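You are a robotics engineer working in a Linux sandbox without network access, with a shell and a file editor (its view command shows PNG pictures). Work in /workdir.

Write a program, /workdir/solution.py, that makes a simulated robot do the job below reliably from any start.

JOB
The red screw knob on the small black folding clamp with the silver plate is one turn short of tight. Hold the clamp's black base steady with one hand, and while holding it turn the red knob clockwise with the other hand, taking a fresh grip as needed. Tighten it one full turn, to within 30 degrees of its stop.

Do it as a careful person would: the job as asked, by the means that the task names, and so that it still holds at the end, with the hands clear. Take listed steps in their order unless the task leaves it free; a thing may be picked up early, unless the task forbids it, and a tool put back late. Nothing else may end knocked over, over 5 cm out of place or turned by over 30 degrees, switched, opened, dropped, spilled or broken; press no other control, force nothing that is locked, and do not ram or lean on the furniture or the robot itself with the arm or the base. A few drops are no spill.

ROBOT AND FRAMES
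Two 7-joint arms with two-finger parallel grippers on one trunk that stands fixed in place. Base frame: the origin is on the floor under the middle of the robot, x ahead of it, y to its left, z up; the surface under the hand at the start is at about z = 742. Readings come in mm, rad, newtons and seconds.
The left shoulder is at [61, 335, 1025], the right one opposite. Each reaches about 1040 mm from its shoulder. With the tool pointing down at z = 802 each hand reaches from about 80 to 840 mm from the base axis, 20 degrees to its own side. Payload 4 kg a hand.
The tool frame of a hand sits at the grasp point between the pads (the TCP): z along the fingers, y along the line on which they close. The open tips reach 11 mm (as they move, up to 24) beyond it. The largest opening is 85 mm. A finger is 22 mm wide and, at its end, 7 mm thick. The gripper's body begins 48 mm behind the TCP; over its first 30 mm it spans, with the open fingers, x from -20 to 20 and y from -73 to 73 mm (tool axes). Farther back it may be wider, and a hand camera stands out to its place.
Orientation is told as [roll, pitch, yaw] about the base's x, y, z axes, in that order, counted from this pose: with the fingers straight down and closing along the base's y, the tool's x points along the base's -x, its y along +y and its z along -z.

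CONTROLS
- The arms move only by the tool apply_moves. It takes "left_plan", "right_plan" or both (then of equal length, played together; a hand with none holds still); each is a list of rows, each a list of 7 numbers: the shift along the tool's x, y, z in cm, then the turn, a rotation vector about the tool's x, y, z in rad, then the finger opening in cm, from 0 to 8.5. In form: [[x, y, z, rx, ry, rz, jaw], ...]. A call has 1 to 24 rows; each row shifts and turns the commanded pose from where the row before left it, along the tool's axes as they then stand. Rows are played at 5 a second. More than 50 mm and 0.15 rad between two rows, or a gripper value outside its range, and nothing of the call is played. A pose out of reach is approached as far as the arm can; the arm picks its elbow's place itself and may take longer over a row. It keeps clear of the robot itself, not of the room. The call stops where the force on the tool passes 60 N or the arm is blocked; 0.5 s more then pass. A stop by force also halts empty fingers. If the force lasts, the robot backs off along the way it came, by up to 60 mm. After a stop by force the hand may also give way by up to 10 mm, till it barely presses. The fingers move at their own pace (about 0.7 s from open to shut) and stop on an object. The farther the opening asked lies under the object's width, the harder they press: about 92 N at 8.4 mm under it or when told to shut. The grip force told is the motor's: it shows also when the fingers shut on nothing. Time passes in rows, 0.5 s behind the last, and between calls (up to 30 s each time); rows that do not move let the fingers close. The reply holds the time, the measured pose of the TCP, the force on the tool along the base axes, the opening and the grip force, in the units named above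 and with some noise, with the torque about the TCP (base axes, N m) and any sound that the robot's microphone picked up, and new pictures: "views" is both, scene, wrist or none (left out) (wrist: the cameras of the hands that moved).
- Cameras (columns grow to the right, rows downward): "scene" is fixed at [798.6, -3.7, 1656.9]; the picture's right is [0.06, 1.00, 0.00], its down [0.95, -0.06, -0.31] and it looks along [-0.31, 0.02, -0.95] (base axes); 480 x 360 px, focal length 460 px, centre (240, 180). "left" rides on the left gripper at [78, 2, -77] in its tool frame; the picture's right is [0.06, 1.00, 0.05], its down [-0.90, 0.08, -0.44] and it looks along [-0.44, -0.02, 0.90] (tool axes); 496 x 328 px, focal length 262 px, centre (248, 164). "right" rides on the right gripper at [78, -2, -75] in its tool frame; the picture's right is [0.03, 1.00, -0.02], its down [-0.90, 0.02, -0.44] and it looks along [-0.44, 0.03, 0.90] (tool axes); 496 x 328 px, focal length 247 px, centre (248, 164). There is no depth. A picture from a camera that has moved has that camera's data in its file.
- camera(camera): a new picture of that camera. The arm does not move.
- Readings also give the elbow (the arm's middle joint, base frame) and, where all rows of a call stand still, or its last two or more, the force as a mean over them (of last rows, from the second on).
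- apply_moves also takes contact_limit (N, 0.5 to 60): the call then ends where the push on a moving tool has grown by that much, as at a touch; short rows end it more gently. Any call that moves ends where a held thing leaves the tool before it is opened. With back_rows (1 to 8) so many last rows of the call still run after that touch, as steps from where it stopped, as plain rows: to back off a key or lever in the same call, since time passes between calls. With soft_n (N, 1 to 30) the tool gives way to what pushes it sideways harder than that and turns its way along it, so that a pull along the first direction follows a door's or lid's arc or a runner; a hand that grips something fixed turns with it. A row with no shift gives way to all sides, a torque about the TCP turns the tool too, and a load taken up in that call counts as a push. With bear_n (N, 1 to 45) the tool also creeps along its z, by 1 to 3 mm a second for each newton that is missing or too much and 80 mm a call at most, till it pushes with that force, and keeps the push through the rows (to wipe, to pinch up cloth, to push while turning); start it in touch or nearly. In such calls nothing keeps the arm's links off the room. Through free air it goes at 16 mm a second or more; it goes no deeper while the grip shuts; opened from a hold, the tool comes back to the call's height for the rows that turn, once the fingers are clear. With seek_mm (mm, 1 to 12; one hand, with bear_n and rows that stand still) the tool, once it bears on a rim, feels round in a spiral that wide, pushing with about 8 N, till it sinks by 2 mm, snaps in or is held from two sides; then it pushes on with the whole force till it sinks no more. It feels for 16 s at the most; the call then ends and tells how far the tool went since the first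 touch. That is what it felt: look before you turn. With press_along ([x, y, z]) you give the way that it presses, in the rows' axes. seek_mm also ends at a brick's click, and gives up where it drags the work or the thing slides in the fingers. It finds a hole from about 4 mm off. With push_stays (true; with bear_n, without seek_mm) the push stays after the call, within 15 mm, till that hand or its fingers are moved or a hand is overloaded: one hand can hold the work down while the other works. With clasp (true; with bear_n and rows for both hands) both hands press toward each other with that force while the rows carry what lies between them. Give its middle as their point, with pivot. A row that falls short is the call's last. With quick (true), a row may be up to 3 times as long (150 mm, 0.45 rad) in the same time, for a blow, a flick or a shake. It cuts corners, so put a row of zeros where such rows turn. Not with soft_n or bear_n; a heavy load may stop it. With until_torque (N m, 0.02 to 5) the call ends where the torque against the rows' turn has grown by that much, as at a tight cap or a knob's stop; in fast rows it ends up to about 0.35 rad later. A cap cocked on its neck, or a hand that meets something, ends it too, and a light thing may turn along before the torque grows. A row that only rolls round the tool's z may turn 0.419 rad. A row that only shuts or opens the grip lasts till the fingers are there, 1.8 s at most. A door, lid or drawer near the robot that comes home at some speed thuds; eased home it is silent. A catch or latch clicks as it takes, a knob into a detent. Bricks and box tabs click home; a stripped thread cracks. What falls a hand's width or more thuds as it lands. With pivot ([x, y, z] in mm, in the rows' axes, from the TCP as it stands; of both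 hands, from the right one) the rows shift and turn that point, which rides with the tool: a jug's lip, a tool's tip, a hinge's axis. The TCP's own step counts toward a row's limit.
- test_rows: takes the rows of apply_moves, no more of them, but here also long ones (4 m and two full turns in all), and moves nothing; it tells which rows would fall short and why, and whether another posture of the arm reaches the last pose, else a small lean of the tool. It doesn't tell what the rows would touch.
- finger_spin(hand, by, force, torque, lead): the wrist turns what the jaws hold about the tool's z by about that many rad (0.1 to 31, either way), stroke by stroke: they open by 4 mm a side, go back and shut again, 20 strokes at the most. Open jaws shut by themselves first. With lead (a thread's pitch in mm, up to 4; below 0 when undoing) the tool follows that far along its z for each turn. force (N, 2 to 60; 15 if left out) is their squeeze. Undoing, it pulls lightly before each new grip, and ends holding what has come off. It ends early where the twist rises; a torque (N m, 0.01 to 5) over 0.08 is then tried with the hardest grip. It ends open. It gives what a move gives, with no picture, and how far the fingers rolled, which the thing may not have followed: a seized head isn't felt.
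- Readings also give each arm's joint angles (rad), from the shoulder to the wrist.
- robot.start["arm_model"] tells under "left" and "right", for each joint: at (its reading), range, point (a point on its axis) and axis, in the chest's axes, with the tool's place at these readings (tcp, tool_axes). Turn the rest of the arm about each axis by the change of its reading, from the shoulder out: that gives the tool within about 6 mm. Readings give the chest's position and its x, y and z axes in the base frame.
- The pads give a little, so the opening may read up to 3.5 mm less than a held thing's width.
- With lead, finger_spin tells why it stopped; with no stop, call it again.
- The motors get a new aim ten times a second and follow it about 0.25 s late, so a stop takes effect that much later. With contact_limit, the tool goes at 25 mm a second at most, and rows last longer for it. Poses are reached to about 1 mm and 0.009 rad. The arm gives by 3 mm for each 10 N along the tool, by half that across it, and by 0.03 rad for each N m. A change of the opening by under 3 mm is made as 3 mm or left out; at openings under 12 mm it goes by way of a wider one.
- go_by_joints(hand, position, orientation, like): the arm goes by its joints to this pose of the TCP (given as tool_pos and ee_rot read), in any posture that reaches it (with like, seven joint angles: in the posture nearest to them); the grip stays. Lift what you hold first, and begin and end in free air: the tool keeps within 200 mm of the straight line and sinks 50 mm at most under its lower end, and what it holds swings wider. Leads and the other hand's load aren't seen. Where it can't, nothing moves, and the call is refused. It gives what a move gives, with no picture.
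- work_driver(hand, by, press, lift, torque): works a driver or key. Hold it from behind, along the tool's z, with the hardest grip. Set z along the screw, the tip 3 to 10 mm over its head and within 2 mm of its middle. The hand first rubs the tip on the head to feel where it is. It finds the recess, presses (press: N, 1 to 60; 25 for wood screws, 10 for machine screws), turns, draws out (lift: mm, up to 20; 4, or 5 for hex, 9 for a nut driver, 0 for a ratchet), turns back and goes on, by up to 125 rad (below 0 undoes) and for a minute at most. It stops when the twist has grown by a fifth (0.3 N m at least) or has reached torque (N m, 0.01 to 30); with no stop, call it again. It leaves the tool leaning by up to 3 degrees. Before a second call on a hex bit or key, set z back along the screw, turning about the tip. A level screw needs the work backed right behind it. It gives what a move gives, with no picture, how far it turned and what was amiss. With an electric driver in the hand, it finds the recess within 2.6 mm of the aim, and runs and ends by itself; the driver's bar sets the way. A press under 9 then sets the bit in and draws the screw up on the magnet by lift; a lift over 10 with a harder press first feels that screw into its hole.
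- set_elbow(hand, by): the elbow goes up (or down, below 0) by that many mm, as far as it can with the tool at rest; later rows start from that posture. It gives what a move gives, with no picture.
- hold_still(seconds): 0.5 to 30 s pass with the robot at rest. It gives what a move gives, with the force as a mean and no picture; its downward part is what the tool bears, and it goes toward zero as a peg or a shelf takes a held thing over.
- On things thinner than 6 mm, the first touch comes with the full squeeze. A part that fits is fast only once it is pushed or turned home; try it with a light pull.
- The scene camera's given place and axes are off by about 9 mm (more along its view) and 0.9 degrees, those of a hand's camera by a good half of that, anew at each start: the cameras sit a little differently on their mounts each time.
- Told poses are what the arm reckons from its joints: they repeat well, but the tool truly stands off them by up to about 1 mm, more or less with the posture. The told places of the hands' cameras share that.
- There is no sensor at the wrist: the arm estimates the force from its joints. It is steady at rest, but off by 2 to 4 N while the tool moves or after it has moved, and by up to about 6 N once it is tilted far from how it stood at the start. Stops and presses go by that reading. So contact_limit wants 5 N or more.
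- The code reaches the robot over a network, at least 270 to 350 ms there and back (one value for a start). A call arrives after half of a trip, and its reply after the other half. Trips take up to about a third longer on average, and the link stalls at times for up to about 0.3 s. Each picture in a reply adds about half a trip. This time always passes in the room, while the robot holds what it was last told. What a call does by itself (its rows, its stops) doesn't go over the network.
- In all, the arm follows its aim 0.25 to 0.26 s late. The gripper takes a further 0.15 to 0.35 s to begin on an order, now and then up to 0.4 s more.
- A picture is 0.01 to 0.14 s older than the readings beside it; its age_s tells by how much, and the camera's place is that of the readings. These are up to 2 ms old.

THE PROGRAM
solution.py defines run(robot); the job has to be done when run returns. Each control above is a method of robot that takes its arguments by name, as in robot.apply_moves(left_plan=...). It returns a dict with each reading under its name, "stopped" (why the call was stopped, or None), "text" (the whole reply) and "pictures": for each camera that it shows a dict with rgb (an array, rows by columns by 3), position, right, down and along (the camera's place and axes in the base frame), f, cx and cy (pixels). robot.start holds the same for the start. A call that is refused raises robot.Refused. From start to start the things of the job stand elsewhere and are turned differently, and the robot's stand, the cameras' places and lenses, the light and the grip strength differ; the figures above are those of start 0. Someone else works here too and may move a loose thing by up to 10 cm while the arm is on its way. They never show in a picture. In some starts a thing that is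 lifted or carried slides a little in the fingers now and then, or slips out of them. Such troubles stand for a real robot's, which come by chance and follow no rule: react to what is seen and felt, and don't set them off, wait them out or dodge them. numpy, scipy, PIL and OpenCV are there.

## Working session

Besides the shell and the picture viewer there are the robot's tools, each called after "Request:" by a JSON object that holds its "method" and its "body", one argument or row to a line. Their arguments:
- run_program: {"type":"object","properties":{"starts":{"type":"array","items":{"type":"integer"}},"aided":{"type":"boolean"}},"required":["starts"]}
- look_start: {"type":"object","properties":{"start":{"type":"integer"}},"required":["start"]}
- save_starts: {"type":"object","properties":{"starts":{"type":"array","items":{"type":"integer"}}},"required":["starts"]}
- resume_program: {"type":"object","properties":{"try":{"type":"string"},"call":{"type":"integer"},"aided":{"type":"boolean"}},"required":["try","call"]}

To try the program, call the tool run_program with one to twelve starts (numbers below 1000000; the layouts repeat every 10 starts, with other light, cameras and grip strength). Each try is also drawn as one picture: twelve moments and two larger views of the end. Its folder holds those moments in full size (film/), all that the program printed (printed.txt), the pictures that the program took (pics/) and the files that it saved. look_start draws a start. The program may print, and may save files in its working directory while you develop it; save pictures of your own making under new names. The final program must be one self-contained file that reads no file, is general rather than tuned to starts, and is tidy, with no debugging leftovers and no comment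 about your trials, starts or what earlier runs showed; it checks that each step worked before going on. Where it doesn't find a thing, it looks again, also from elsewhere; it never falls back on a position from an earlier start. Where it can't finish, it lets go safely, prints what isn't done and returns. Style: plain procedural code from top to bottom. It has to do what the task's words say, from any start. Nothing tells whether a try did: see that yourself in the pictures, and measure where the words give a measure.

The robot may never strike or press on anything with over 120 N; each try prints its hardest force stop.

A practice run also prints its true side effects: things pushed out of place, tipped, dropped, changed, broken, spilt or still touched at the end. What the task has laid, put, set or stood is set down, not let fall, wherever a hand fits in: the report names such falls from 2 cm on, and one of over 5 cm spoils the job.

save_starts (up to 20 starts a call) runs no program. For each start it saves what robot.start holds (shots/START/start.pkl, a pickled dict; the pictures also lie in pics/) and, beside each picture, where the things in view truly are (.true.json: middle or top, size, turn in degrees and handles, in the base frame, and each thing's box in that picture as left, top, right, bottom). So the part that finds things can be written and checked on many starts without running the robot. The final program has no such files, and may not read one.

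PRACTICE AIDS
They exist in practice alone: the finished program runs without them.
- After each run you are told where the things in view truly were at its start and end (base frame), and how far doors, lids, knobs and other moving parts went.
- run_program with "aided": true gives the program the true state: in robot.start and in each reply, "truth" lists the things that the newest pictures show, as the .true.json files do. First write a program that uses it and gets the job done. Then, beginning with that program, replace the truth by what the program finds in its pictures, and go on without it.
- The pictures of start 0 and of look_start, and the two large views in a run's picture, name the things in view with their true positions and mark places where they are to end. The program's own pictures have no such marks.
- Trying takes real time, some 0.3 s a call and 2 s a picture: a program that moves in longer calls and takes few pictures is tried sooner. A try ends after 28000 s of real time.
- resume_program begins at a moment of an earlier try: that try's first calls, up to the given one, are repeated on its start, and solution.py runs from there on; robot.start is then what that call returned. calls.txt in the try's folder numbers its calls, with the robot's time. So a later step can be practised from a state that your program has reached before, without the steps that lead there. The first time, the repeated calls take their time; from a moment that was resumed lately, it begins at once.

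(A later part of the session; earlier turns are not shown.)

```bash
cd /workdir && md5sum solution.py dev/main.py && wc -l solution.py && ls runs | tail -30 && grep -n -i "truth\|open(\|pickle\|imwrite\|\.save" solution.py; ls runs/014_* | head -40
```

```text
8a00db2734b0b83394ca2acfb69c85b4  solution.py
8a00db2734b0b83394ca2acfb69c85b4  dev/main.py
656 solution.py
011_start57
011_start66
012_start46
012_start66
012_start67
012_start76
012_start77
012_start86
013_start1100
013_start1211
013_start1322
013_start1433
013_start1544
013_start1655
013_start1766
013_start1877
013_start1988
013_start2099
014_start30010
014_start31121
014_start32232
014_start33343
014_start34454
014_start35565
014_start36676
014_start37787
014_start38898
014_start39909
014_start40007
014_start41110
runs/014_start30010:
calls.txt
film
film.png
pics
printed.txt
solution.py

runs/014_start31121:
calls.txt
film
film.png
pics
printed.txt
solution.py

runs/014_start32232:
calls.txt
film
film.png
pics
printed.txt
solution.py

runs/014_start33343:
calls.txt
film
film.png
pics
printed.txt
solution.py

runs/014_start34454:
calls.txt
film
film.png
pics
printed.txt
solution.py
```

```bash
cd /workdir && cat solution.py | head -340
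```

```text
"""Hold the folding clamp's base down with one hand and tighten its red knob with the other.

Lengths are in mm and angles in rad. A pose is [x, y, z, roll, pitch, yaw, finger opening].
A step that does not work out raises RuntimeError; the hands then withdraw and look again.
Where the clamp leaves no room for both hands, it is slid clear first and slid back afterwards.
"""
import cv2
import numpy as np
from scipy.spatial.distance import cdist
from scipy.spatial.transform import Rotation

HANDS = ("left", "right")
SIDE = {"left": 1.0, "right": -1.0}
UP, FLAT = np.array([0.0, 0.0, 1.0]), np.array([1.0, 1.0, 0.0])
FINGERS_DOWN = np.diag([-1.0, 1.0, -1.0])
FINGER_TIP = 24.0
FINGER_HALF_WIDTH = 11.0
GRASP_AHEAD = 15.0
MOUNT_ERROR = {"scene": (9.0, 0.016), "left": (5.0, 0.009), "right": (5.0, 0.009)}

# Proportions of the things; their common scale is measured in the pictures.
KNOB_WIDTH, KNOB_HEIGHT = 29.5, 11.0
KNOB_OVER_BASE, KNOB_OVER_TABLE = 24.0, 36.0
KNOB_TO_BARE_BASE = 46.0
CAP_WIDTH, CAP_HEIGHT, CAP_OVER_TABLE = 32.0, 16.0, 152.0
BOTTLE_RADIUS = 30.0

HOVER = 45.0
NEAR = 30.0
STROKE = np.radians(30)
OPEN_JAW = 48.0
HOLD_FORCE = 20.0
GRIP_FORCE = 28.0
STOP_TORQUE = 0.2
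NEARLY_A_TURN = np.radians(345)
YAWS = np.radians(np.arange(0, 331, 10))
VIEW_SHIFTS = ((0, 0), (20, 0), (50, -60), (50, 60), (-30, 0), (90, -120), (90, 120))


# Poses

def spin(angle):
    return Rotation.from_rotvec(np.multiply.outer(angle, UP)).as_matrix()


def wrapped(angle):
    return (angle + np.pi) % (2 * np.pi) - np.pi


def tool_axes(poses):
    return Rotation.from_euler("xyz", poses[..., 3:6]).as_matrix() @ FINGERS_DOWN


def read_pose(state, hand):
    return np.r_[state[hand + "_tool_pos"], state[hand + "_ee_rot"], state[hand + "_width"]]


def moved(poses, shift):
    return poses + np.r_[shift, 0, 0, 0, 0]


def raised(poses, by):
    return moved(poses, UP * by)


def pose_at(point, offset, pitch, yaw, jaw):
    """The pose that brings a spot of the tool, given by its offset from the TCP, to a point."""
    pose = np.array([0, 0, 0, 0, pitch, yaw, jaw], float)
    pose[:3] = point - tool_axes(pose) @ offset
    return pose


def grasp_pose(clamp, grasp, turn=0.0, jaw=OPEN_JAW):
    """Pads on both sides of the knob, swung clockwise about its axis by turn."""
    pitch, yaw = grasp
    return pose_at(clamp["knob"], [0, 0, GRASP_AHEAD], pitch, yaw - turn, jaw)


def press_pose(clamp, press):
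    """Both shut fingertips on the bare half of the base."""
    along, pitch, yaw = press
    spot = clamp["knob"] + clamp["scale"] * spin(clamp["yaw"]) @ [along, -KNOB_TO_BARE_BASE, -KNOB_OVER_BASE]
    return pose_at(spot, [-FINGER_HALF_WIDTH * np.sign(pitch), 0, FINGER_TIP], pitch, yaw, 0)


def work_poses(plan, clamp):
    """Where each hand of a plan does its work; a plan to slide the clamp has no turning hand."""
    poses = {plan["turner"]: grasp_pose(clamp, plan["grasp"])} if "turner" in plan else {}
    return {**poses, plan["holder"]: press_pose(clamp, plan["press"])}


def way_down(poses, lift):
    """Three poses that lead from above everything on the table to just over the work."""
    top = raised(poses, lift)
    top[..., :2] -= 150 * tool_axes(poses)[..., :2, 2]
    return list(np.linspace(top, raised(poses, HOVER), 3))


# The robot's shape and reach

def hand_balls(poses):
    """For each pose, balls [x, y, z, radius] that cover fingers, gripper, camera and wrist."""
    half = poses[0, 6] / 2
    balls = []
    for x, y, z, radius in ((0, half + 3, 12, 14), (0, half + 5, -6, 15), (0, half + 15, -26, 20),
                            (0, half / 2 + 31, -48, 25), (0, 44, -72, 27), (55, 25, -165, 32)):
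        balls += [[x, y, z, radius], [x, -y, z, radius]]
    balls += [[0, 0, -70, 34], [0, 0, -100, 42], [0, 0, -135, 48], [0, 0, -180, 50], [0, 0, -225, 54],
              [0, 0, -270, 66], [0, 0, -310, 72], [-42, 0, -97, 30], [78, 0, -77, 24], [55, 0, -100, 22]]
    balls = np.tile(np.array(balls, float), (len(poses), 1, 1))
    balls[..., :3] = balls[..., :3] @ tool_axes(poses).transpose(0, 2, 1) + poses[:, None, :3]
    return balls


def arm_frames(start, hand, joints):
    """Joint places, joint axes, TCP and tool axes for many sets of joint angles at once."""
    arm = start["arm_model"][hand]
    turn = np.tile(np.array(start["chest axes"]).T, (len(joints), 1, 1))
    shift = np.tile(np.array(start["chest position"], float), (len(joints), 1))
    points, axes = [], []
    for j in range(7):
        points.append(turn @ arm["point"][j] + shift)
        axes.append(turn @ arm["axis"][j])
        step = Rotation.from_rotvec(axes[j] * (joints[:, j:j + 1] - arm["at"][j]))
        turn, shift = step.as_matrix() @ turn, step.apply(shift - points[j]) + points[j]
    return np.stack(points, 1), np.stack(axes, 1), turn @ arm["tcp"] + shift, turn @ np.array(arm["tool_axes"]).T


def solve_arm(start, hand, joints, poses, rounds):
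    """Joint angles for the poses, the joints' places, and the slack to the nearest limit (-1: out of reach)."""
    low, high = np.array(start["arm_model"][hand]["range"]).T
    for _ in range(rounds):
        points, axes, tcp, tool = arm_frames(start, hand, joints)
        twist = Rotation.from_matrix(tool_axes(poses) @ tool.transpose(0, 2, 1)).as_rotvec()
        error = np.hstack([(poses[:, :3] - tcp) / 300, twist])
        effects = np.concatenate([np.cross(axes, tcp[:, None] - points) / 300, axes], 2)
        step = effects @ np.linalg.solve(effects.transpose(0, 2, 1) @ effects + 0.002 * np.eye(6), error[..., None])
        joints = np.clip(joints + np.clip(step[..., 0], -0.4, 0.4), low, high)
    slack = np.minimum(joints - low, high - joints).min(1)
    return joints, points, np.where(np.linalg.norm(error, axis=1) < 0.01, slack, -1.0)


# Seeing

def take_picture(robot, camera):
    return {**robot.camera(camera=camera)["pictures"][camera], "camera": camera}


def camera_axes(picture):
    return np.array([picture["right"], picture["down"], picture["along"]])


def ray(picture, pixel):
    way = (picture["along"] + (pixel[0] + 0.5 - picture["cx"]) / picture["f"] * picture["right"]
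           + (pixel[1] + 0.5 - picture["cy"]) / picture["f"] * picture["down"])
    return way / np.linalg.norm(way)


def project(picture, points):
    """The points' pixels, and the pixels per mm at their depth."""
    local = (points - picture["position"]) @ camera_axes(picture).T
    zoom = picture["f"] / np.maximum(local[..., 2:], 1.0)
    pixels = local[..., :2] * zoom + [picture["cx"] - 0.5, picture["cy"] - 0.5]
    return pixels.astype(np.float32), zoom[..., 0]


def at_height(sighting, height):
    return sighting["eye"] + sighting["ray"] * (height - sighting["eye"][2]) / sighting["ray"][2]


def log_colours(picture):
    return cv2.split(np.log(cv2.GaussianBlur(picture["rgb"].astype(np.float32), (0, 0), 0.8) + 15))


def round_things(picture, tint, levels, width, height):
    """Tinted blobs shaped like a short upright cylinder, each with the range at which it has that size."""
    rim = spin(np.radians(np.arange(0, 360, 15)))[:, :, 0] * width / 2
    cylinder = np.vstack([rim + UP * height / 2, rim - UP * height / 2])
    found = []
    for level in levels:
        mask = cv2.morphologyEx((tint > level).astype(np.uint8), cv2.MORPH_OPEN, np.ones((3, 3), np.uint8))
        for outline in cv2.findContours(mask, cv2.RETR_EXTERNAL, cv2.CHAIN_APPROX_SIMPLE)[0]:
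            hull = cv2.convexHull(outline).astype(np.float32)
            moments = cv2.moments(hull)
            area = moments["m00"]
            if area < 30 or cv2.contourArea(outline) < 0.8 * area:
                continue
            way = ray(picture, (moments["m10"] / area, moments["m01"] / area))
            distance = 300.0
            for _ in range(3):
                model = cv2.convexHull(project(picture, picture["position"] + distance * way + cylinder)[0])
                distance *= np.sqrt(cv2.contourArea(model) / area)
            likeness = cv2.intersectConvexConvex(model, hull)[0] / area
            if likeness > 0.86 and way[2] < -0.25:
                found.append({"eye": picture["position"], "ray": way, "range": distance, "likeness": likeness})
    return sorted(found, key=lambda thing: -thing["likeness"])


def grey_without_hands(picture, state):
    grey = cv2.GaussianBlur(picture["rgb"][..., :2].astype(np.float32).mean(2), (0, 0), 0.7)
    for hand in HANDS:
        balls = hand_balls(read_pose(state, hand)[None])[0]
        balls = balls[(balls[:, :3] - picture["position"]) @ picture["along"] > 1.5 * balls[:, 3]]
        for pixel, zoom, radius in zip(*project(picture, balls[:, :3]), balls[:, 3]):
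            cv2.circle(grey, (int(pixel[0]), int(pixel[1])), int(0.8 * zoom * radius), np.nan, -1)
    return grey


def clamp_scores(picture, grey, knob, yaws):
    """For each yaw, how well black base, silver plate and table explain the picture around a knob (0 to 1)."""
    base, plate, table = 0, 1, 2
    along, across = np.meshgrid(np.arange(-70, 71, 4.0), np.arange(-74, 31, 4.0))
    beside_knob = np.hypot(along, across) > 20
    along, across = along[beside_knob], across[beside_knob]
    part = np.where((abs(along) < 60) & (abs(across + 22) < 42), base, table)
    part[(abs(along) < 56) & (abs(across + 4) < 20)] = plate
    points = np.c_[along, across, np.choose(part, [0, 4, -4]) - KNOB_OVER_BASE]
    pixels = project(picture, knob + points @ spin(yaws).transpose(0, 2, 1))[0]
    values = np.ma.masked_invalid(cv2.remap(grey, pixels, None, cv2.INTER_LINEAR, borderValue=np.nan))
    values = np.ma.minimum(values, 0.8 * values[:, part == table].mean())
    means = np.ma.stack([values[:, part == each].mean(1) for each in (base, plate, table)], 1)
    misfit = ((values - means[:, part]) ** 2).mean(1) / (values.var(1) + 4)
    base_is_dark = (means[:, base] < means[:, plate]) & (means[:, base] < 0.85 * means[:, table])
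    return ((1 - misfit) * base_is_dark * (values.count(1) > len(part) / 3)).filled(0)


def sight_knobs(picture):
    red, green, blue = log_colours(picture)
    redness = red - green - 0.5 * np.maximum(green - blue, 0)
    return round_things(picture, redness, (0.2, 0.28, 0.38, 0.5, 0.7), KNOB_WIDTH, KNOB_HEIGHT)


def sight_clamp(picture, state):
    """The red knob that has the clamp around it, with the clamp's yaw; None if there is none."""
    grey = grey_without_hands(picture, state)
    best, best_score, tried = None, 0.3, []
    for knob in sight_knobs(picture):
        if any(np.linalg.norm(knob["ray"] - way) * knob["range"] < 5 for way in tried):
            continue
        tried.append(knob["ray"])
        yaw, distance = 0.0, knob["range"]
        for turns, stretches in ((np.arange(0, 360, 5), np.linspace(0.8, 1.1, 6)),
                                 (np.linspace(-5, 5, 21), np.linspace(0.94, 1.06, 13))):
            yaws, distances = yaw + np.radians(turns), distance * stretches
            scores = np.array([clamp_scores(picture, grey, knob["eye"] + each * knob["ray"], yaws)
                               for each in distances])
            row, column = np.unravel_index(scores.argmax(), scores.shape)
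            yaw, distance = yaws[column], distances[row]
        if scores.max() > best_score:
            best_score = scores.max()
            best = {**knob, "range": distance, "yaw": yaw, "score": best_score, "picture": picture}
    return best


def locate_clamp(sightings):
    """Knob place, yaw and scale of the clamp, fitted together with a small shift and tilt of each camera."""
    rows, values = [np.eye(22)[4:]], [np.zeros(18)]
    for each in sightings:
        line, axes = each["ray"] * each["range"], camera_axes(each["picture"])
        mounts = [np.hstack([axes.T * shift, np.cross(axes, line).T * tilt]) * (camera == each["picture"]["camera"])
                  for camera, (shift, tilt) in MOUNT_ERROR.items()]
        depth = np.outer(each["ray"], each["ray"])
        trust = (np.eye(3) - depth + depth * each["score"] ** 3 / 3) / (0.5 + 0.002 * each["range"])
        rows.append(trust @ np.hstack([np.eye(3), -line[:, None], *mounts]))
        values.append(trust @ each["eye"])
    fit, misfit = np.linalg.lstsq(np.vstack(rows), np.concatenate(values), rcond=None)[:2]
    heading = np.average([np.exp(1j * each["yaw"]) for each in sightings],
                         weights=[each["score"] ** 4 for each in sightings])
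    if misfit.sum() > 30 + 3 * len(sightings) or abs(heading) < 0.98 or not 0.8 < fit[3] < 1.2:
        raise RuntimeError("the pictures disagree about where the clamp is")
    return {"knob": fit[:3], "yaw": np.angle(heading), "scale": fit[3], "sightings": sightings}


def locate_bottles(pictures, clamp):
    """[x, y, top] of the bottles on the table, found by their blue caps."""
    height = clamp["knob"][2] + (CAP_OVER_TABLE - KNOB_OVER_TABLE) * clamp["scale"]
    places, weights = np.zeros((0, 3)), np.zeros(0)
    for picture in pictures:
        red, _, blue = log_colours(picture)
        for cap in round_things(picture, blue - red, np.arange(-0.1, 0.7, 0.08), CAP_WIDTH, CAP_HEIGHT):
            place = at_height(cap, height)
            if 0.8 < cap["range"] * clamp["scale"] / np.linalg.norm(place - cap["eye"]) < 1.35:
                places = np.vstack([places, place])
                weights = np.append(weights, (cap["ray"][2] ** 2 / cap["range"]) ** 2)
    bottles = []
    while len(places):
        near = max(cdist(places, places) < 35, key=np.sum)
        if near.sum() >= 3:
            bottles.append(np.average(places[near], 0, weights[near]) + UP * CAP_HEIGHT)
        places, weights = places[~near], weights[~near]
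    return bottles


# Planning

def room_gap(balls, clamp, bottles):
    """The least distance of each set of balls from the bottles and from low things on the table."""
    table = clamp["knob"][2] - KNOB_OVER_TABLE * clamp["scale"]
    beside_clamp = np.linalg.norm(balls[..., :2] - clamp["knob"][:2], axis=-1) > 60
    gap = np.where(beside_clamp, 3 * (balls[..., 2] - balls[..., 3] - table - 25), np.inf)
    gap[balls[..., 3] <= 20] = np.inf
    for x, y, top in bottles:
        flat = np.hypot(balls[..., 0] - x, balls[..., 1] - y)
        for radius, height in ((CAP_WIDTH / 2 + 2, top), (BOTTLE_RADIUS * clamp["scale"], top - 2 * CAP_HEIGHT)):
            away = np.hypot(np.maximum(flat - radius, 0), np.maximum(balls[..., 2] - height, 0))
            gap = np.minimum(gap, away - balls[..., 3])
    return gap.min(-1)


def ball_gap(sets, others):
    """The least distance of each set of balls from some other balls."""
    balls, others = sets.reshape(-1, 4), others.reshape(-1, 4)
    gaps = (cdist(balls[:, :3], others[:, :3]) - others[:, 3]).min(1) - balls[:, 3]
    return gaps.reshape(len(sets), -1).min(1)


def safe_lift(clamp, bottles):
    return max([130] + [top - clamp["knob"][2] for _, _, top in bottles]) + 65


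def press_choices(hand):
    """Spots along the base, each with all the leans that are worth trying."""
    return [(along, pitch, SIDE[hand] * yaw)
            for along in (-42, 0, 42) for pitch in np.radians([-22, -10, 10, 22, 34, 45, 54]) for yaw in YAWS]


def rate_paths(start, state, hand, work, lift, clamp, bottles):
    """Follow many paths of one arm down to and through its work poses: a cost and the swept balls of each."""
    way = way_down(work[0], lift)
    joints = np.tile(state[hand + "_joint angles"], (len(work[0]), 1))
    swept, slacks = [], []
    for poses in list(np.linspace(read_pose(state, hand), way[0], 6)[1:-1]) + way + work:
        joints, points, slack = solve_arm(start, hand, joints, poses, 6)
        links = np.concatenate([np.linspace(points[:, 2], points[:, 3], 3, axis=1),
                                np.linspace(points[:, 3], points[:, 5], 6, axis=1)[:, 1:-1]], 1)
        swept.append(np.concatenate([hand_balls(poses), np.insert(links, 3, 60.0, axis=2)], 1))
        slacks.append(slack)
    swept, slack = np.stack(swept, 1), np.min(slacks, 0)
    room = room_gap(swept, clamp, bottles).min(1)
    cost = np.exp((45 - room) / 15) + np.exp((0.3 - slack) / 0.15) + work[0][:, 4] ** 2
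```

```bash
cd /workdir && sed -n 341,660p solution.py
```

```text
    return np.where((room > 12) & (slack > 0.05), cost, np.inf), swept


def plan_hands(start, state, clamp, bottles):
    """Choose which hand turns and how each leans: within reach and clear of the other hand and the bottles."""
    lift = safe_lift(clamp, bottles)
    plan = {"cost": np.inf}
    for turner, holder in (HANDS, HANDS[::-1]):
        grasps = [(pitch, SIDE[turner] * yaw + STROKE / 2)
                  for pitch in np.radians(np.arange(-20, 51, 10)) for yaw in YAWS]
        presses = press_choices(holder)
        strokes = [np.array([grasp_pose(clamp, grasp, turn) for grasp in grasps]) for turn in (0, STROKE / 2, STROKE)]
        holds = [np.array([press_pose(clamp, press) for press in presses])]
        turn_cost, turn_swept = rate_paths(start, state, turner, strokes, lift, clamp, bottles)
        hold_cost, hold_swept = rate_paths(start, state, holder, holds, lift, clamp, bottles)
        for t in np.argsort(turn_cost):
            rivals = np.flatnonzero(turn_cost[t] + hold_cost < plan["cost"])
            if not len(rivals):
                break
            at_work = np.array([turn_swept[t, -3:] + [0, 0, by, 0] for by in (0, HOVER / 2, HOVER)])
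            gaps = [ball_gap(hold_swept[rivals, -1], at_work), ball_gap(hold_swept[rivals, -2], at_work[-1])]
            gaps += [ball_gap(hold_swept[rivals, k], turn_swept[t, k]) for k in range(hold_swept.shape[1] - 2)]
            gap = np.min(gaps, 0)
            cost = np.where(gap > 4, turn_cost[t] + hold_cost[rivals] + np.exp((20 - gap) / 7), np.inf)
            if cost.min() < plan["cost"]:
                plan = {"cost": cost.min(), "lift": lift, "turner": turner, "holder": holder,
                        "grasp": grasps[t], "press": presses[rivals[cost.argmin()]]}
    return plan


def plan_slide(start, state, clamp, bottles, shift):
    """Choose the hand, and its lean, that slides the clamp along the table by shift."""
    lift = safe_lift(clamp, bottles)
    plan = {"cost": np.inf}
    for hand in HANDS:
        presses = press_choices(hand)
        holds = np.array([press_pose(clamp, press) for press in presses])
        work = [holds, moved(holds, shift / 2), moved(holds, shift)]
        cost = sum(rate_paths(start, state, hand, poses, lift, clamp, bottles)[0] for poses in (work, work[::-1]))
        if cost.min() < plan["cost"]:
            plan = {"cost": cost.min(), "lift": lift, "holder": hand, "press": presses[cost.argmin()], "shift": shift}
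    return plan


def plan_work(start, state, clamp, bottles, progress):
    """Plan the tightening; where the hands have no room for it, plan a slide to a place that has."""
    plan = plan_hands(start, state, clamp, bottles)
    if plan["cost"] < np.inf:
        progress["roomy place"] = clamp["knob"]
        return plan
    # If the clamp was pushed here, the way it came by is known to be free.
    shift = (progress.get("roomy place", clamp["knob"]) - clamp["knob"]) * FLAT
    if np.linalg.norm(shift) < NEAR:
        shifts = spin(np.radians(np.arange(0, 360, 45))) @ [60, 0, 0]
        costs = [plan_hands(start, state, {**clamp, "knob": clamp["knob"] + each}, bottles)["cost"] for each in shifts]
        if min(costs) == np.inf:
            return plan
        shift = shifts[np.argmin(costs)]
    return plan_slide(start, state, clamp, bottles, shift)


# Moving

def pause_rows(jaw, count):
    return [[0, 0, 0, 0, 0, 0, float(jaw) / 10]] * count


def miss_of(state, hand, goal):
    """How far a hand stands from a pose, as a step of the pose."""
    miss = read_pose(state, hand) - goal
    return np.r_[miss[:3], wrapped(miss[3:6]), 0]


def glide(robot, aim, goals, step=25.0, turn_step=0.1, **options):
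    """Move hands from their commanded poses (aim, kept up to date here) toward goals; also tell if they arrived."""
    count = max(max(np.linalg.norm((goal - aim[hand])[:3]) / step, np.linalg.norm((goal - aim[hand])[3:6]) / turn_step)
                for hand, goal in goals.items())
    plans = {}
    for hand, goal in goals.items():
        poses = np.linspace(aim[hand], goal, int(count) + 2)
        to_tool = Rotation.from_matrix(tool_axes(poses[:-1])).inv()
        shifts = to_tool.apply(np.diff(poses[:, :3], axis=0))
        turns = (to_tool * Rotation.from_matrix(tool_axes(poses[1:]))).as_rotvec()
        plans[hand + "_plan"] = np.c_[shifts / 10, turns, np.full(len(turns), goal[6] / 10)].tolist()
    for first in range(0, int(count) + 1, 24):
        state = robot.apply_moves(**{name: rows[first:first + 24] for name, rows in plans.items()}, **options)
        if state["stopped"]:
            break
    arrived = True
    for hand, goal in goals.items():
        miss = miss_of(state, hand, goal)
        there = not state["stopped"] and np.linalg.norm(miss[:3]) < 6 and np.linalg.norm(miss[3:]) < 0.06
        aim[hand] = goal if there else goal + miss
        arrived = arrived and there
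    return state, arrived


def reach(robot, aim, goals, **options):
    state, arrived = glide(robot, aim, goals, **options)
    if not arrived:
        raise RuntimeError(f"a hand did not arrive ({state['stopped'] or 'it fell short'})")
    return state


def set_jaw(robot, aim, hand, jaw):
    aim[hand] = np.r_[aim[hand][:6], jaw]
    return robot.apply_moves(**{hand + "_plan": pause_rows(jaw, 3)})


# The steps of the job

def take_viewpoint(robot, aim, shift):
    """Bring both hands high over the near table edge, elbows up and cameras facing the work."""
    tools = np.array([robot.start[hand + "_tool_pos"] for hand in HANDS])
    elbow_up = np.array([[0.0, 0.1, -0.1, 1.8, -0.6, 0.9, 1.0]])
    trouble = None
    for hand in HANDS:
        pose = np.array([470 + shift[0], tools[:, 1].mean() / 2 + SIDE[hand] * 180 + shift[1], tools[:, 2].max(),
                         0, np.radians(45), SIDE[hand] * np.radians(125), 85])
        joints = solve_arm(robot.start, hand, elbow_up, pose[None], 20)[0][0]
        try:
            state = robot.go_by_joints(hand=hand, position=pose[:3].tolist(), orientation=pose[3:6].tolist(),
                                       like=joints.tolist())
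            aim[hand] = pose + miss_of(state, hand, pose)
            trouble = trouble or state["stopped"]
        except robot.Refused as reason:
            trouble = reason
    if trouble:
        raise RuntimeError(f"a hand could not take its viewpoint ({trouble})")
    return state


def survey(robot, state):
    """Find the clamp, and the bottles to keep clear of, with all three cameras."""
    pictures = [take_picture(robot, camera) for camera in MOUNT_ERROR]
    sightings = list(filter(None, [sight_clamp(picture, state) for picture in pictures]))
    if len(sightings) < 2:
        raise RuntimeError("the clamp was not seen by two cameras")
    clamp = locate_clamp(sightings)
    # The knob serves as a landmark that takes out most of each camera's mounting error.
    for each in sightings:
        each["picture"]["position"] = each["eye"] + clamp["knob"] - at_height(each, clamp["knob"][2])
    return clamp, locate_bottles(pictures, clamp)


def approach(robot, aim, plan, clamp):
    """Lower the hands in stages to just over the clamp, looking at it anew at each stage."""
    for stage in range(3):
        state = reach(robot, aim, {hand: way_down(pose, plan["lift"])[stage]
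                                   for hand, pose in work_poses(plan, clamp).items()})
        sightings = list(filter(None, [sight_clamp(take_picture(robot, hand), state) for hand in HANDS]))
        if not sightings:
            raise RuntimeError("the clamp is out of sight")
        clamp.update(locate_clamp(clamp["sightings"] + sightings))


def hold_base(robot, aim, plan, clamp):
    """Set the shut fingertips on the black base and leave them pressing it down."""
    holder = plan["holder"]
    pose = press_pose(clamp, plan["press"])
    reach(robot, aim, {holder: raised(pose, 25)}, step=8)
    state, arrived = glide(robot, aim, {holder: raised(pose, -25)}, step=2.1, contact_limit=7)
    if arrived:
        raise RuntimeError("the holding hand felt no base")
    state = robot.apply_moves(**{holder + "_plan": pause_rows(0, 10)}, bear_n=HOLD_FORCE,
                              press_along=(-UP @ tool_axes(pose)).tolist(), push_stays=True)
    height_error = miss_of(state, holder, pose)[2] + 1.5
    if state[holder + "_force"][2] < HOLD_FORCE / 2 or abs(height_error) > 20:
        raise RuntimeError("the holding hand does not bear on the base")
    clamp["knob"] = clamp["knob"] + UP * height_error


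def slide_clamp(robot, aim, plan, clamp, progress):
    """Draw the clamp along the table under the fingertips that press on it."""
    holder = plan["holder"]
    progress.setdefault("taken from", clamp["knob"])
    glide(robot, aim, {holder: moved(aim[holder], plan["shift"])}, step=4.5,
          bear_n=HOLD_FORCE, press_along=(-UP @ tool_axes(aim[holder])).tolist())
    clamp["knob"] = clamp["knob"] + plan["shift"]


def see_knob(robot, hand, clamp):
    """Where a hand's camera has the knob from close by."""
    places = [at_height(knob, clamp["knob"][2]) for knob in sight_knobs(take_picture(robot, hand))
              if np.linalg.norm(knob["eye"] + knob["ray"] * knob["range"] * clamp["scale"] - clamp["knob"]) < 40]
    if not places:
        raise RuntimeError("the knob is not under the hand")
    return np.mean(places[:3], 0)


def centre_on_knob(robot, aim, plan, clamp, height):
    """Find the knob's axis by swinging the turning hand over it: the camera's offset swings along, the knob stays."""
    seen = []
    for turn in (0, STROKE, 0):
        reach(robot, aim, {plan["turner"]: raised(grasp_pose(clamp, plan["grasp"], turn), height)}, step=8)
        seen.append(see_knob(robot, plan["turner"], clamp))
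    unswung = (seen[0] + seen[2]) / 2
    knob = unswung - np.linalg.lstsq(np.eye(3) - spin(-STROKE), unswung - seen[1], rcond=1e-6)[0]
    if np.linalg.norm(seen[0] - seen[2]) > 3 or np.linalg.norm(knob - clamp["knob"]) > 14:
        raise RuntimeError("the clamp has moved")
    clamp["knob"] = knob


def grip_knob(robot, aim, hand, clamp, jaw):
    """Shut the fingers on the knob; return the opening that squeezes it firmly but not hard."""
    for _ in range(3):
        state = set_jaw(robot, aim, hand, jaw)
        force = state[hand + "_grip_force"]
        if force > GRIP_FORCE / 2 and abs(state[hand + "_width"] - KNOB_WIDTH * clamp["scale"]) < 4:
            return state, jaw + (force - GRIP_FORCE) / 12
        jaw -= 3
    raise RuntimeError("the fingers did not get hold of the knob")


def turn_stroke(robot, aim, plan, clamp):
    """Turn the gripped knob clockwise; return the angle gained and whether the knob kept resisting."""
    turner = plan["turner"]
    end = grasp_pose(clamp, plan["grasp"], STROKE, aim[turner][6])
    gained, resisted = 0.0, 0
    for _ in range(6):
        state, _ = glide(robot, aim, {turner: end}, turn_step=0.045, until_torque=STOP_TORQUE)
        before, gained = gained, STROKE - miss_of(state, turner, end)[5]
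        if not state["stopped"]:
            break
        if "torque" not in state["stopped"]:
            raise RuntimeError(f"the turning hand was stopped ({state['stopped']})")
        resisted = resisted + 1 if gained - before < np.radians(5) else 1
        if resisted == 2:
            return gained, True
    return gained, False


def tighten(robot, aim, plan, clamp, progress):
    """Turn the knob grip by grip until it has come to its stop; an early stop has to be felt three times."""
    turner, holder = plan["turner"], plan["holder"]
    jaw = KNOB_WIDTH * clamp["scale"] - 3.5
    seen = []
    for _ in range(20):
        reach(robot, aim, {turner: grasp_pose(clamp, plan["grasp"])}, step=5, contact_limit=12)
        seen.append(see_knob(robot, turner, clamp))
        if np.linalg.norm(seen[-1] - seen[0]) > 6:
            raise RuntimeError("the clamp has slid under the holding hand")
        state, jaw = grip_knob(robot, aim, turner, clamp, jaw)
        if state[holder + "_force"][2] < HOLD_FORCE / 2:
            raise RuntimeError("the hold on the base was lost")
        gained, resists = turn_stroke(robot, aim, plan, clamp)
        set_jaw(robot, aim, turner, OPEN_JAW)
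        progress["turned"] += gained
        progress["stops"] = progress["stops"] + 1 if resists else 0
        if progress["stops"] >= (1 if progress["turned"] > NEARLY_A_TURN else 3):
            progress["tight"] = True
            return
    raise RuntimeError("the knob did not come to its stop")


def withdraw(robot, aim, plan, clamp):
    """Let go of the knob, then of the base, and go back up the way the hands came."""
    ways = {hand: way_down(pose, plan["lift"]) for hand, pose in work_poses(plan, clamp).items()}
    for hand, (_, _, hover) in ways.items():
        if aim[hand][6] != hover[6]:
            set_jaw(robot, aim, hand, hover[6])
        for _ in range(2):
            rise = hover[2] - aim[hand][2]
            if rise > 5:
                glide(robot, aim, {hand: raised(aim[hand], rise)}, step=8)
    for stage in (1, 0):
        goals = {hand: way[stage] for hand, way in ways.items() if way[stage][2] > aim[hand][2]}
        if goals:
            glide(robot, aim, goals)


def carry_out(robot, aim, plan, clamp, progress):
    """Go down to the clamp, work on it as planned, and come back up whatever happens."""
    if plan["cost"] == np.inf:
        raise RuntimeError("there is no safe way to reach the clamp")
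    viewpoint = dict(aim)
    try:
        approach(robot, aim, plan, clamp)
        hold_base(robot, aim, plan, clamp)
        if "turner" in plan:
            centre_on_knob(robot, aim, plan, clamp, HOVER)
            centre_on_knob(robot, aim, plan, clamp, HOVER / 2)
            tighten(robot, aim, plan, clamp, progress)
        else:
            slide_clamp(robot, aim, plan, clamp, progress)
    finally:
        withdraw(robot, aim, plan, clamp)
        glide(robot, aim, viewpoint)


def run(robot):
    aim, progress, troubles = {}, {"turned": 0.0, "stops": 0, "tight": False}, 0
    for _ in range(12):
        try:
            state = take_viewpoint(robot, aim, VIEW_SHIFTS[troubles % len(VIEW_SHIFTS)])
            clamp, bottles = survey(robot, state)
            way_back = (progress.get("taken from", clamp["knob"]) - clamp["knob"]) * FLAT
            if not progress["tight"]:
                carry_out(robot, aim, plan_work(robot.start, state, clamp, bottles, progress), clamp, progress)
            elif np.linalg.norm(way_back) > NEAR:
                # Ending a little short keeps the clamp off whatever it stood next to.
                carry_out(robot, aim, plan_slide(robot.start, state, clamp, bottles, 0.85 * way_back), clamp, progress)
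            else:
                del progress["taken from"]
        except (RuntimeError, robot.Refused) as reason:
            troubles += 1
            print(f"Backed off: {reason}.")
        if progress["tight"] and "taken from" not in progress:
            break
    turned = f"{np.degrees(progress['turned']):.0f} degrees"
    if progress["tight"]:
        print(f"Done: the knob came to its stop after {turned}.")
    else:
        print(f"Not done: the knob is not tight, it was turned by {turned}.")
    if "taken from" in progress:
        print("Not done: the clamp was slid aside to make room and is not back in its place.")
```

```bash
cd /workdir && for d in runs/013_* runs/014_*; do echo "== $d $(md5sum < $d/solution.py | cut -c1-8)"; cat $d/printed.txt | cut -c1-200; done; ls runs/014_start30010/pics | tail -5; ls runs/014_start30010/film; cat dev/sheet.py
```

```text
== runs/013_start1100 8a00db27
Done: the knob came to its stop after 365 degrees.
== runs/013_start1211 8a00db27
Done: the knob came to its stop after 369 degrees.
== runs/013_start1322 8a00db27
Done: the knob came to its stop after 366 degrees.
== runs/013_start1433 8a00db27
Done: the knob came to its stop after 367 degrees.
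== runs/013_start1544 8a00db27
Backed off: the pictures disagree about where the clamp is.
Done: the knob came to its stop after 360 degrees.
== runs/013_start1655 8a00db27
Backed off: the clamp is out of sight.
Done: the knob came to its stop after 358 degrees.
== runs/013_start1766 8a00db27
Done: the knob came to its stop after 358 degrees.
== runs/013_start1877 8a00db27
Done: the knob came to its stop after 368 degrees.
== runs/013_start1988 8a00db27
Done: the knob came to its stop after 361 degrees.
== runs/013_start2099 8a00db27
Done: the knob came to its stop after 367 degrees.
== runs/014_start30010 8a00db27
Done: the knob came to its stop after 362 degrees.
== runs/014_start31121 8a00db27
Done: the knob came to its stop after 361 degrees.
== runs/014_start32232 8a00db27
Done: the knob came to its stop after 360 degrees.
== runs/014_start33343 8a00db27
Backed off: a hand could not take its viewpoint (it found no way there; nothing moved).
Done: the knob came to its stop after 366 degrees.
== runs/014_start34454 8a00db27
Backed off: the pictures disagree about where the clamp is.
Done: the knob came to its stop after 360 degrees.
== runs/014_start35565 8a00db27
Done: the knob came to its stop after 359 degrees.
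== runs/014_start36676 8a00db27
Done: the knob came to its stop after 359 degrees.
== runs/014_start37787 8a00db27
Done: the knob came to its stop after 377 degrees.
== runs/014_start38898 8a00db27
Backed off: the pictures disagree about where the clamp is.
Done: the knob came to its stop after 367 degrees.
== runs/014_start39909 8a00db27
Done: the knob came to its stop after 371 degrees.
== runs/014_start40007 8a00db27
Backed off: the pictures disagree about where the clamp is.
Done: the knob came to its stop after 368 degrees.
== runs/014_start41110 8a00db27
Backed off: the pictures disagree about where the clamp is.
Done: the knob came to its stop after 361 degrees.
110_left.png
117_left.json
117_left.png
123_left.json
123_left.png
00_0s.png
01_15s.png
02_27s.png
03_45s.png
04_64s.png
05_76s.png
06_94s.png
07_107s.png
08_128s.png
09_151s.png
10_171s.png
11_198s.png
import sys,cv2,numpy as np
out,cols,scale=sys.argv[1],int(sys.argv[2]),float(sys.argv[3])
ims=[cv2.resize(cv2.imread(f),None,fx=scale,fy=scale,interpolation=cv2.INTER_CUBIC if scale>1 else cv2.INTER_AREA) for f in sys.argv[4:]]
h=max(i.shape[0] for i in ims);w=max(i.shape[1] for i in ims)
S=np.zeros((h*((len(ims)+cols-1)//cols),w*cols,3),np.uint8)
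for n,i in enumerate(ims): S[n//cols*h:n//cols*h+i.shape[0],n%cols*w:n%cols*w+i.shape[1]]=i
cv2.imwrite(out,S)
```

View /workdir/runs/014_start40007/film.png

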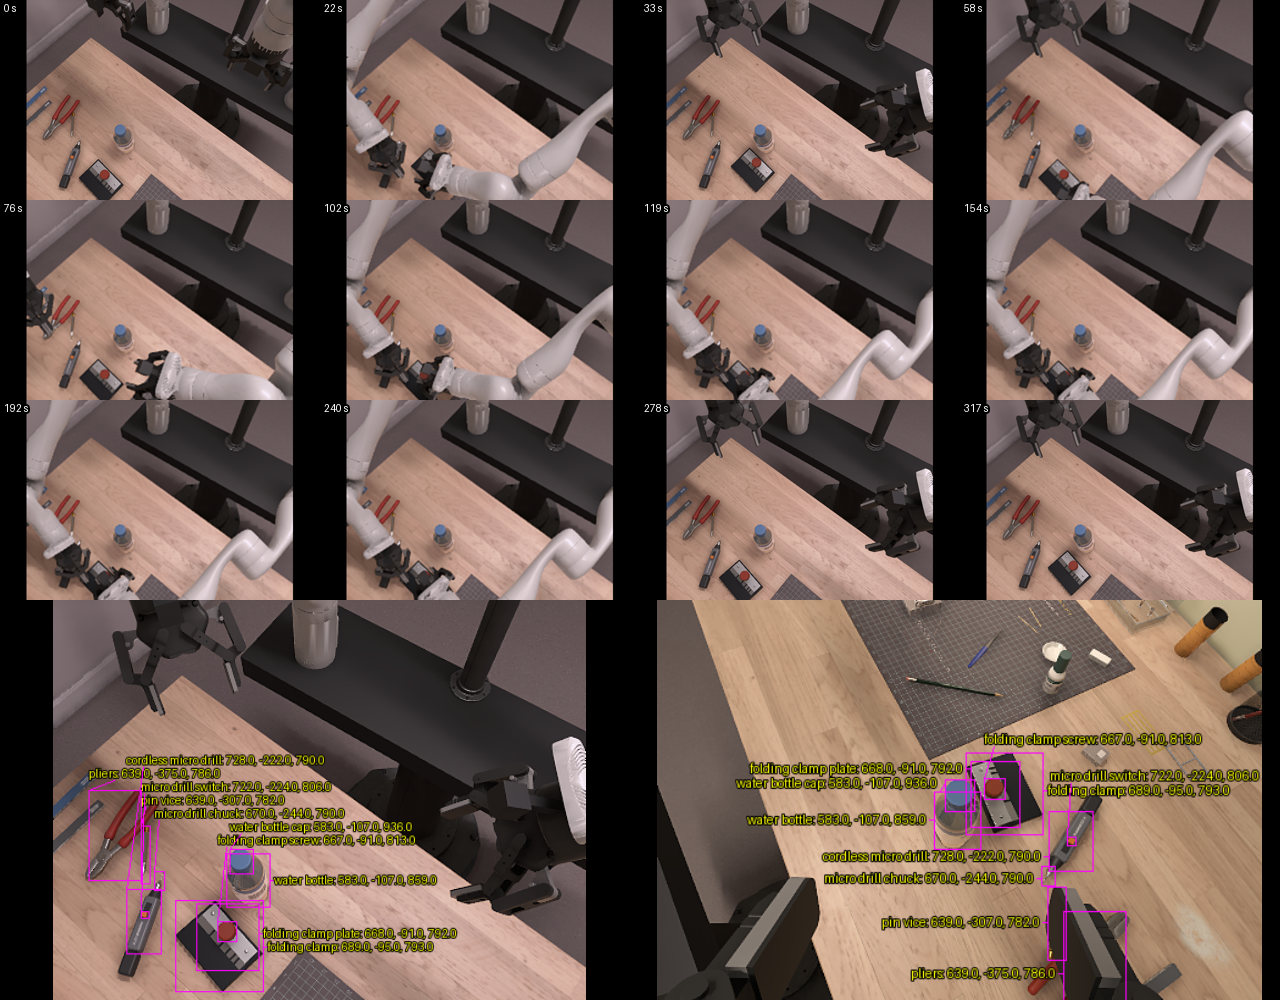

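```bash
cd /workdir && files=""; for d in runs/014_*; do n=$(ls $d/pics/*.png | wc -l); case $d in *40007|*41110) k=$((n-18));; *) k=$((n-2));; esac; f=$(ls $d/pics/*.png | sort | sed -n ${k}p); echo $f; files="$files $f"; done; python dev/sheet.py dev/hold2.png 3 1 $files
```

```text
runs/014_start30010/pics/110_left.png
runs/014_start31121/pics/110_left.png
runs/014_start32232/pics/101_right.png
runs/014_start33343/pics/107_right.png
runs/014_start34454/pics/120_left.png
runs/014_start35565/pics/098_left.png
runs/014_start36676/pics/104_right.png
runs/014_start37787/pics/104_left.png
runs/014_start38898/pics/122_left.png
runs/014_start39909/pics/107_right.png
runs/014_start40007/pics/128_left.png
runs/014_start41110/pics/131_left.png
```

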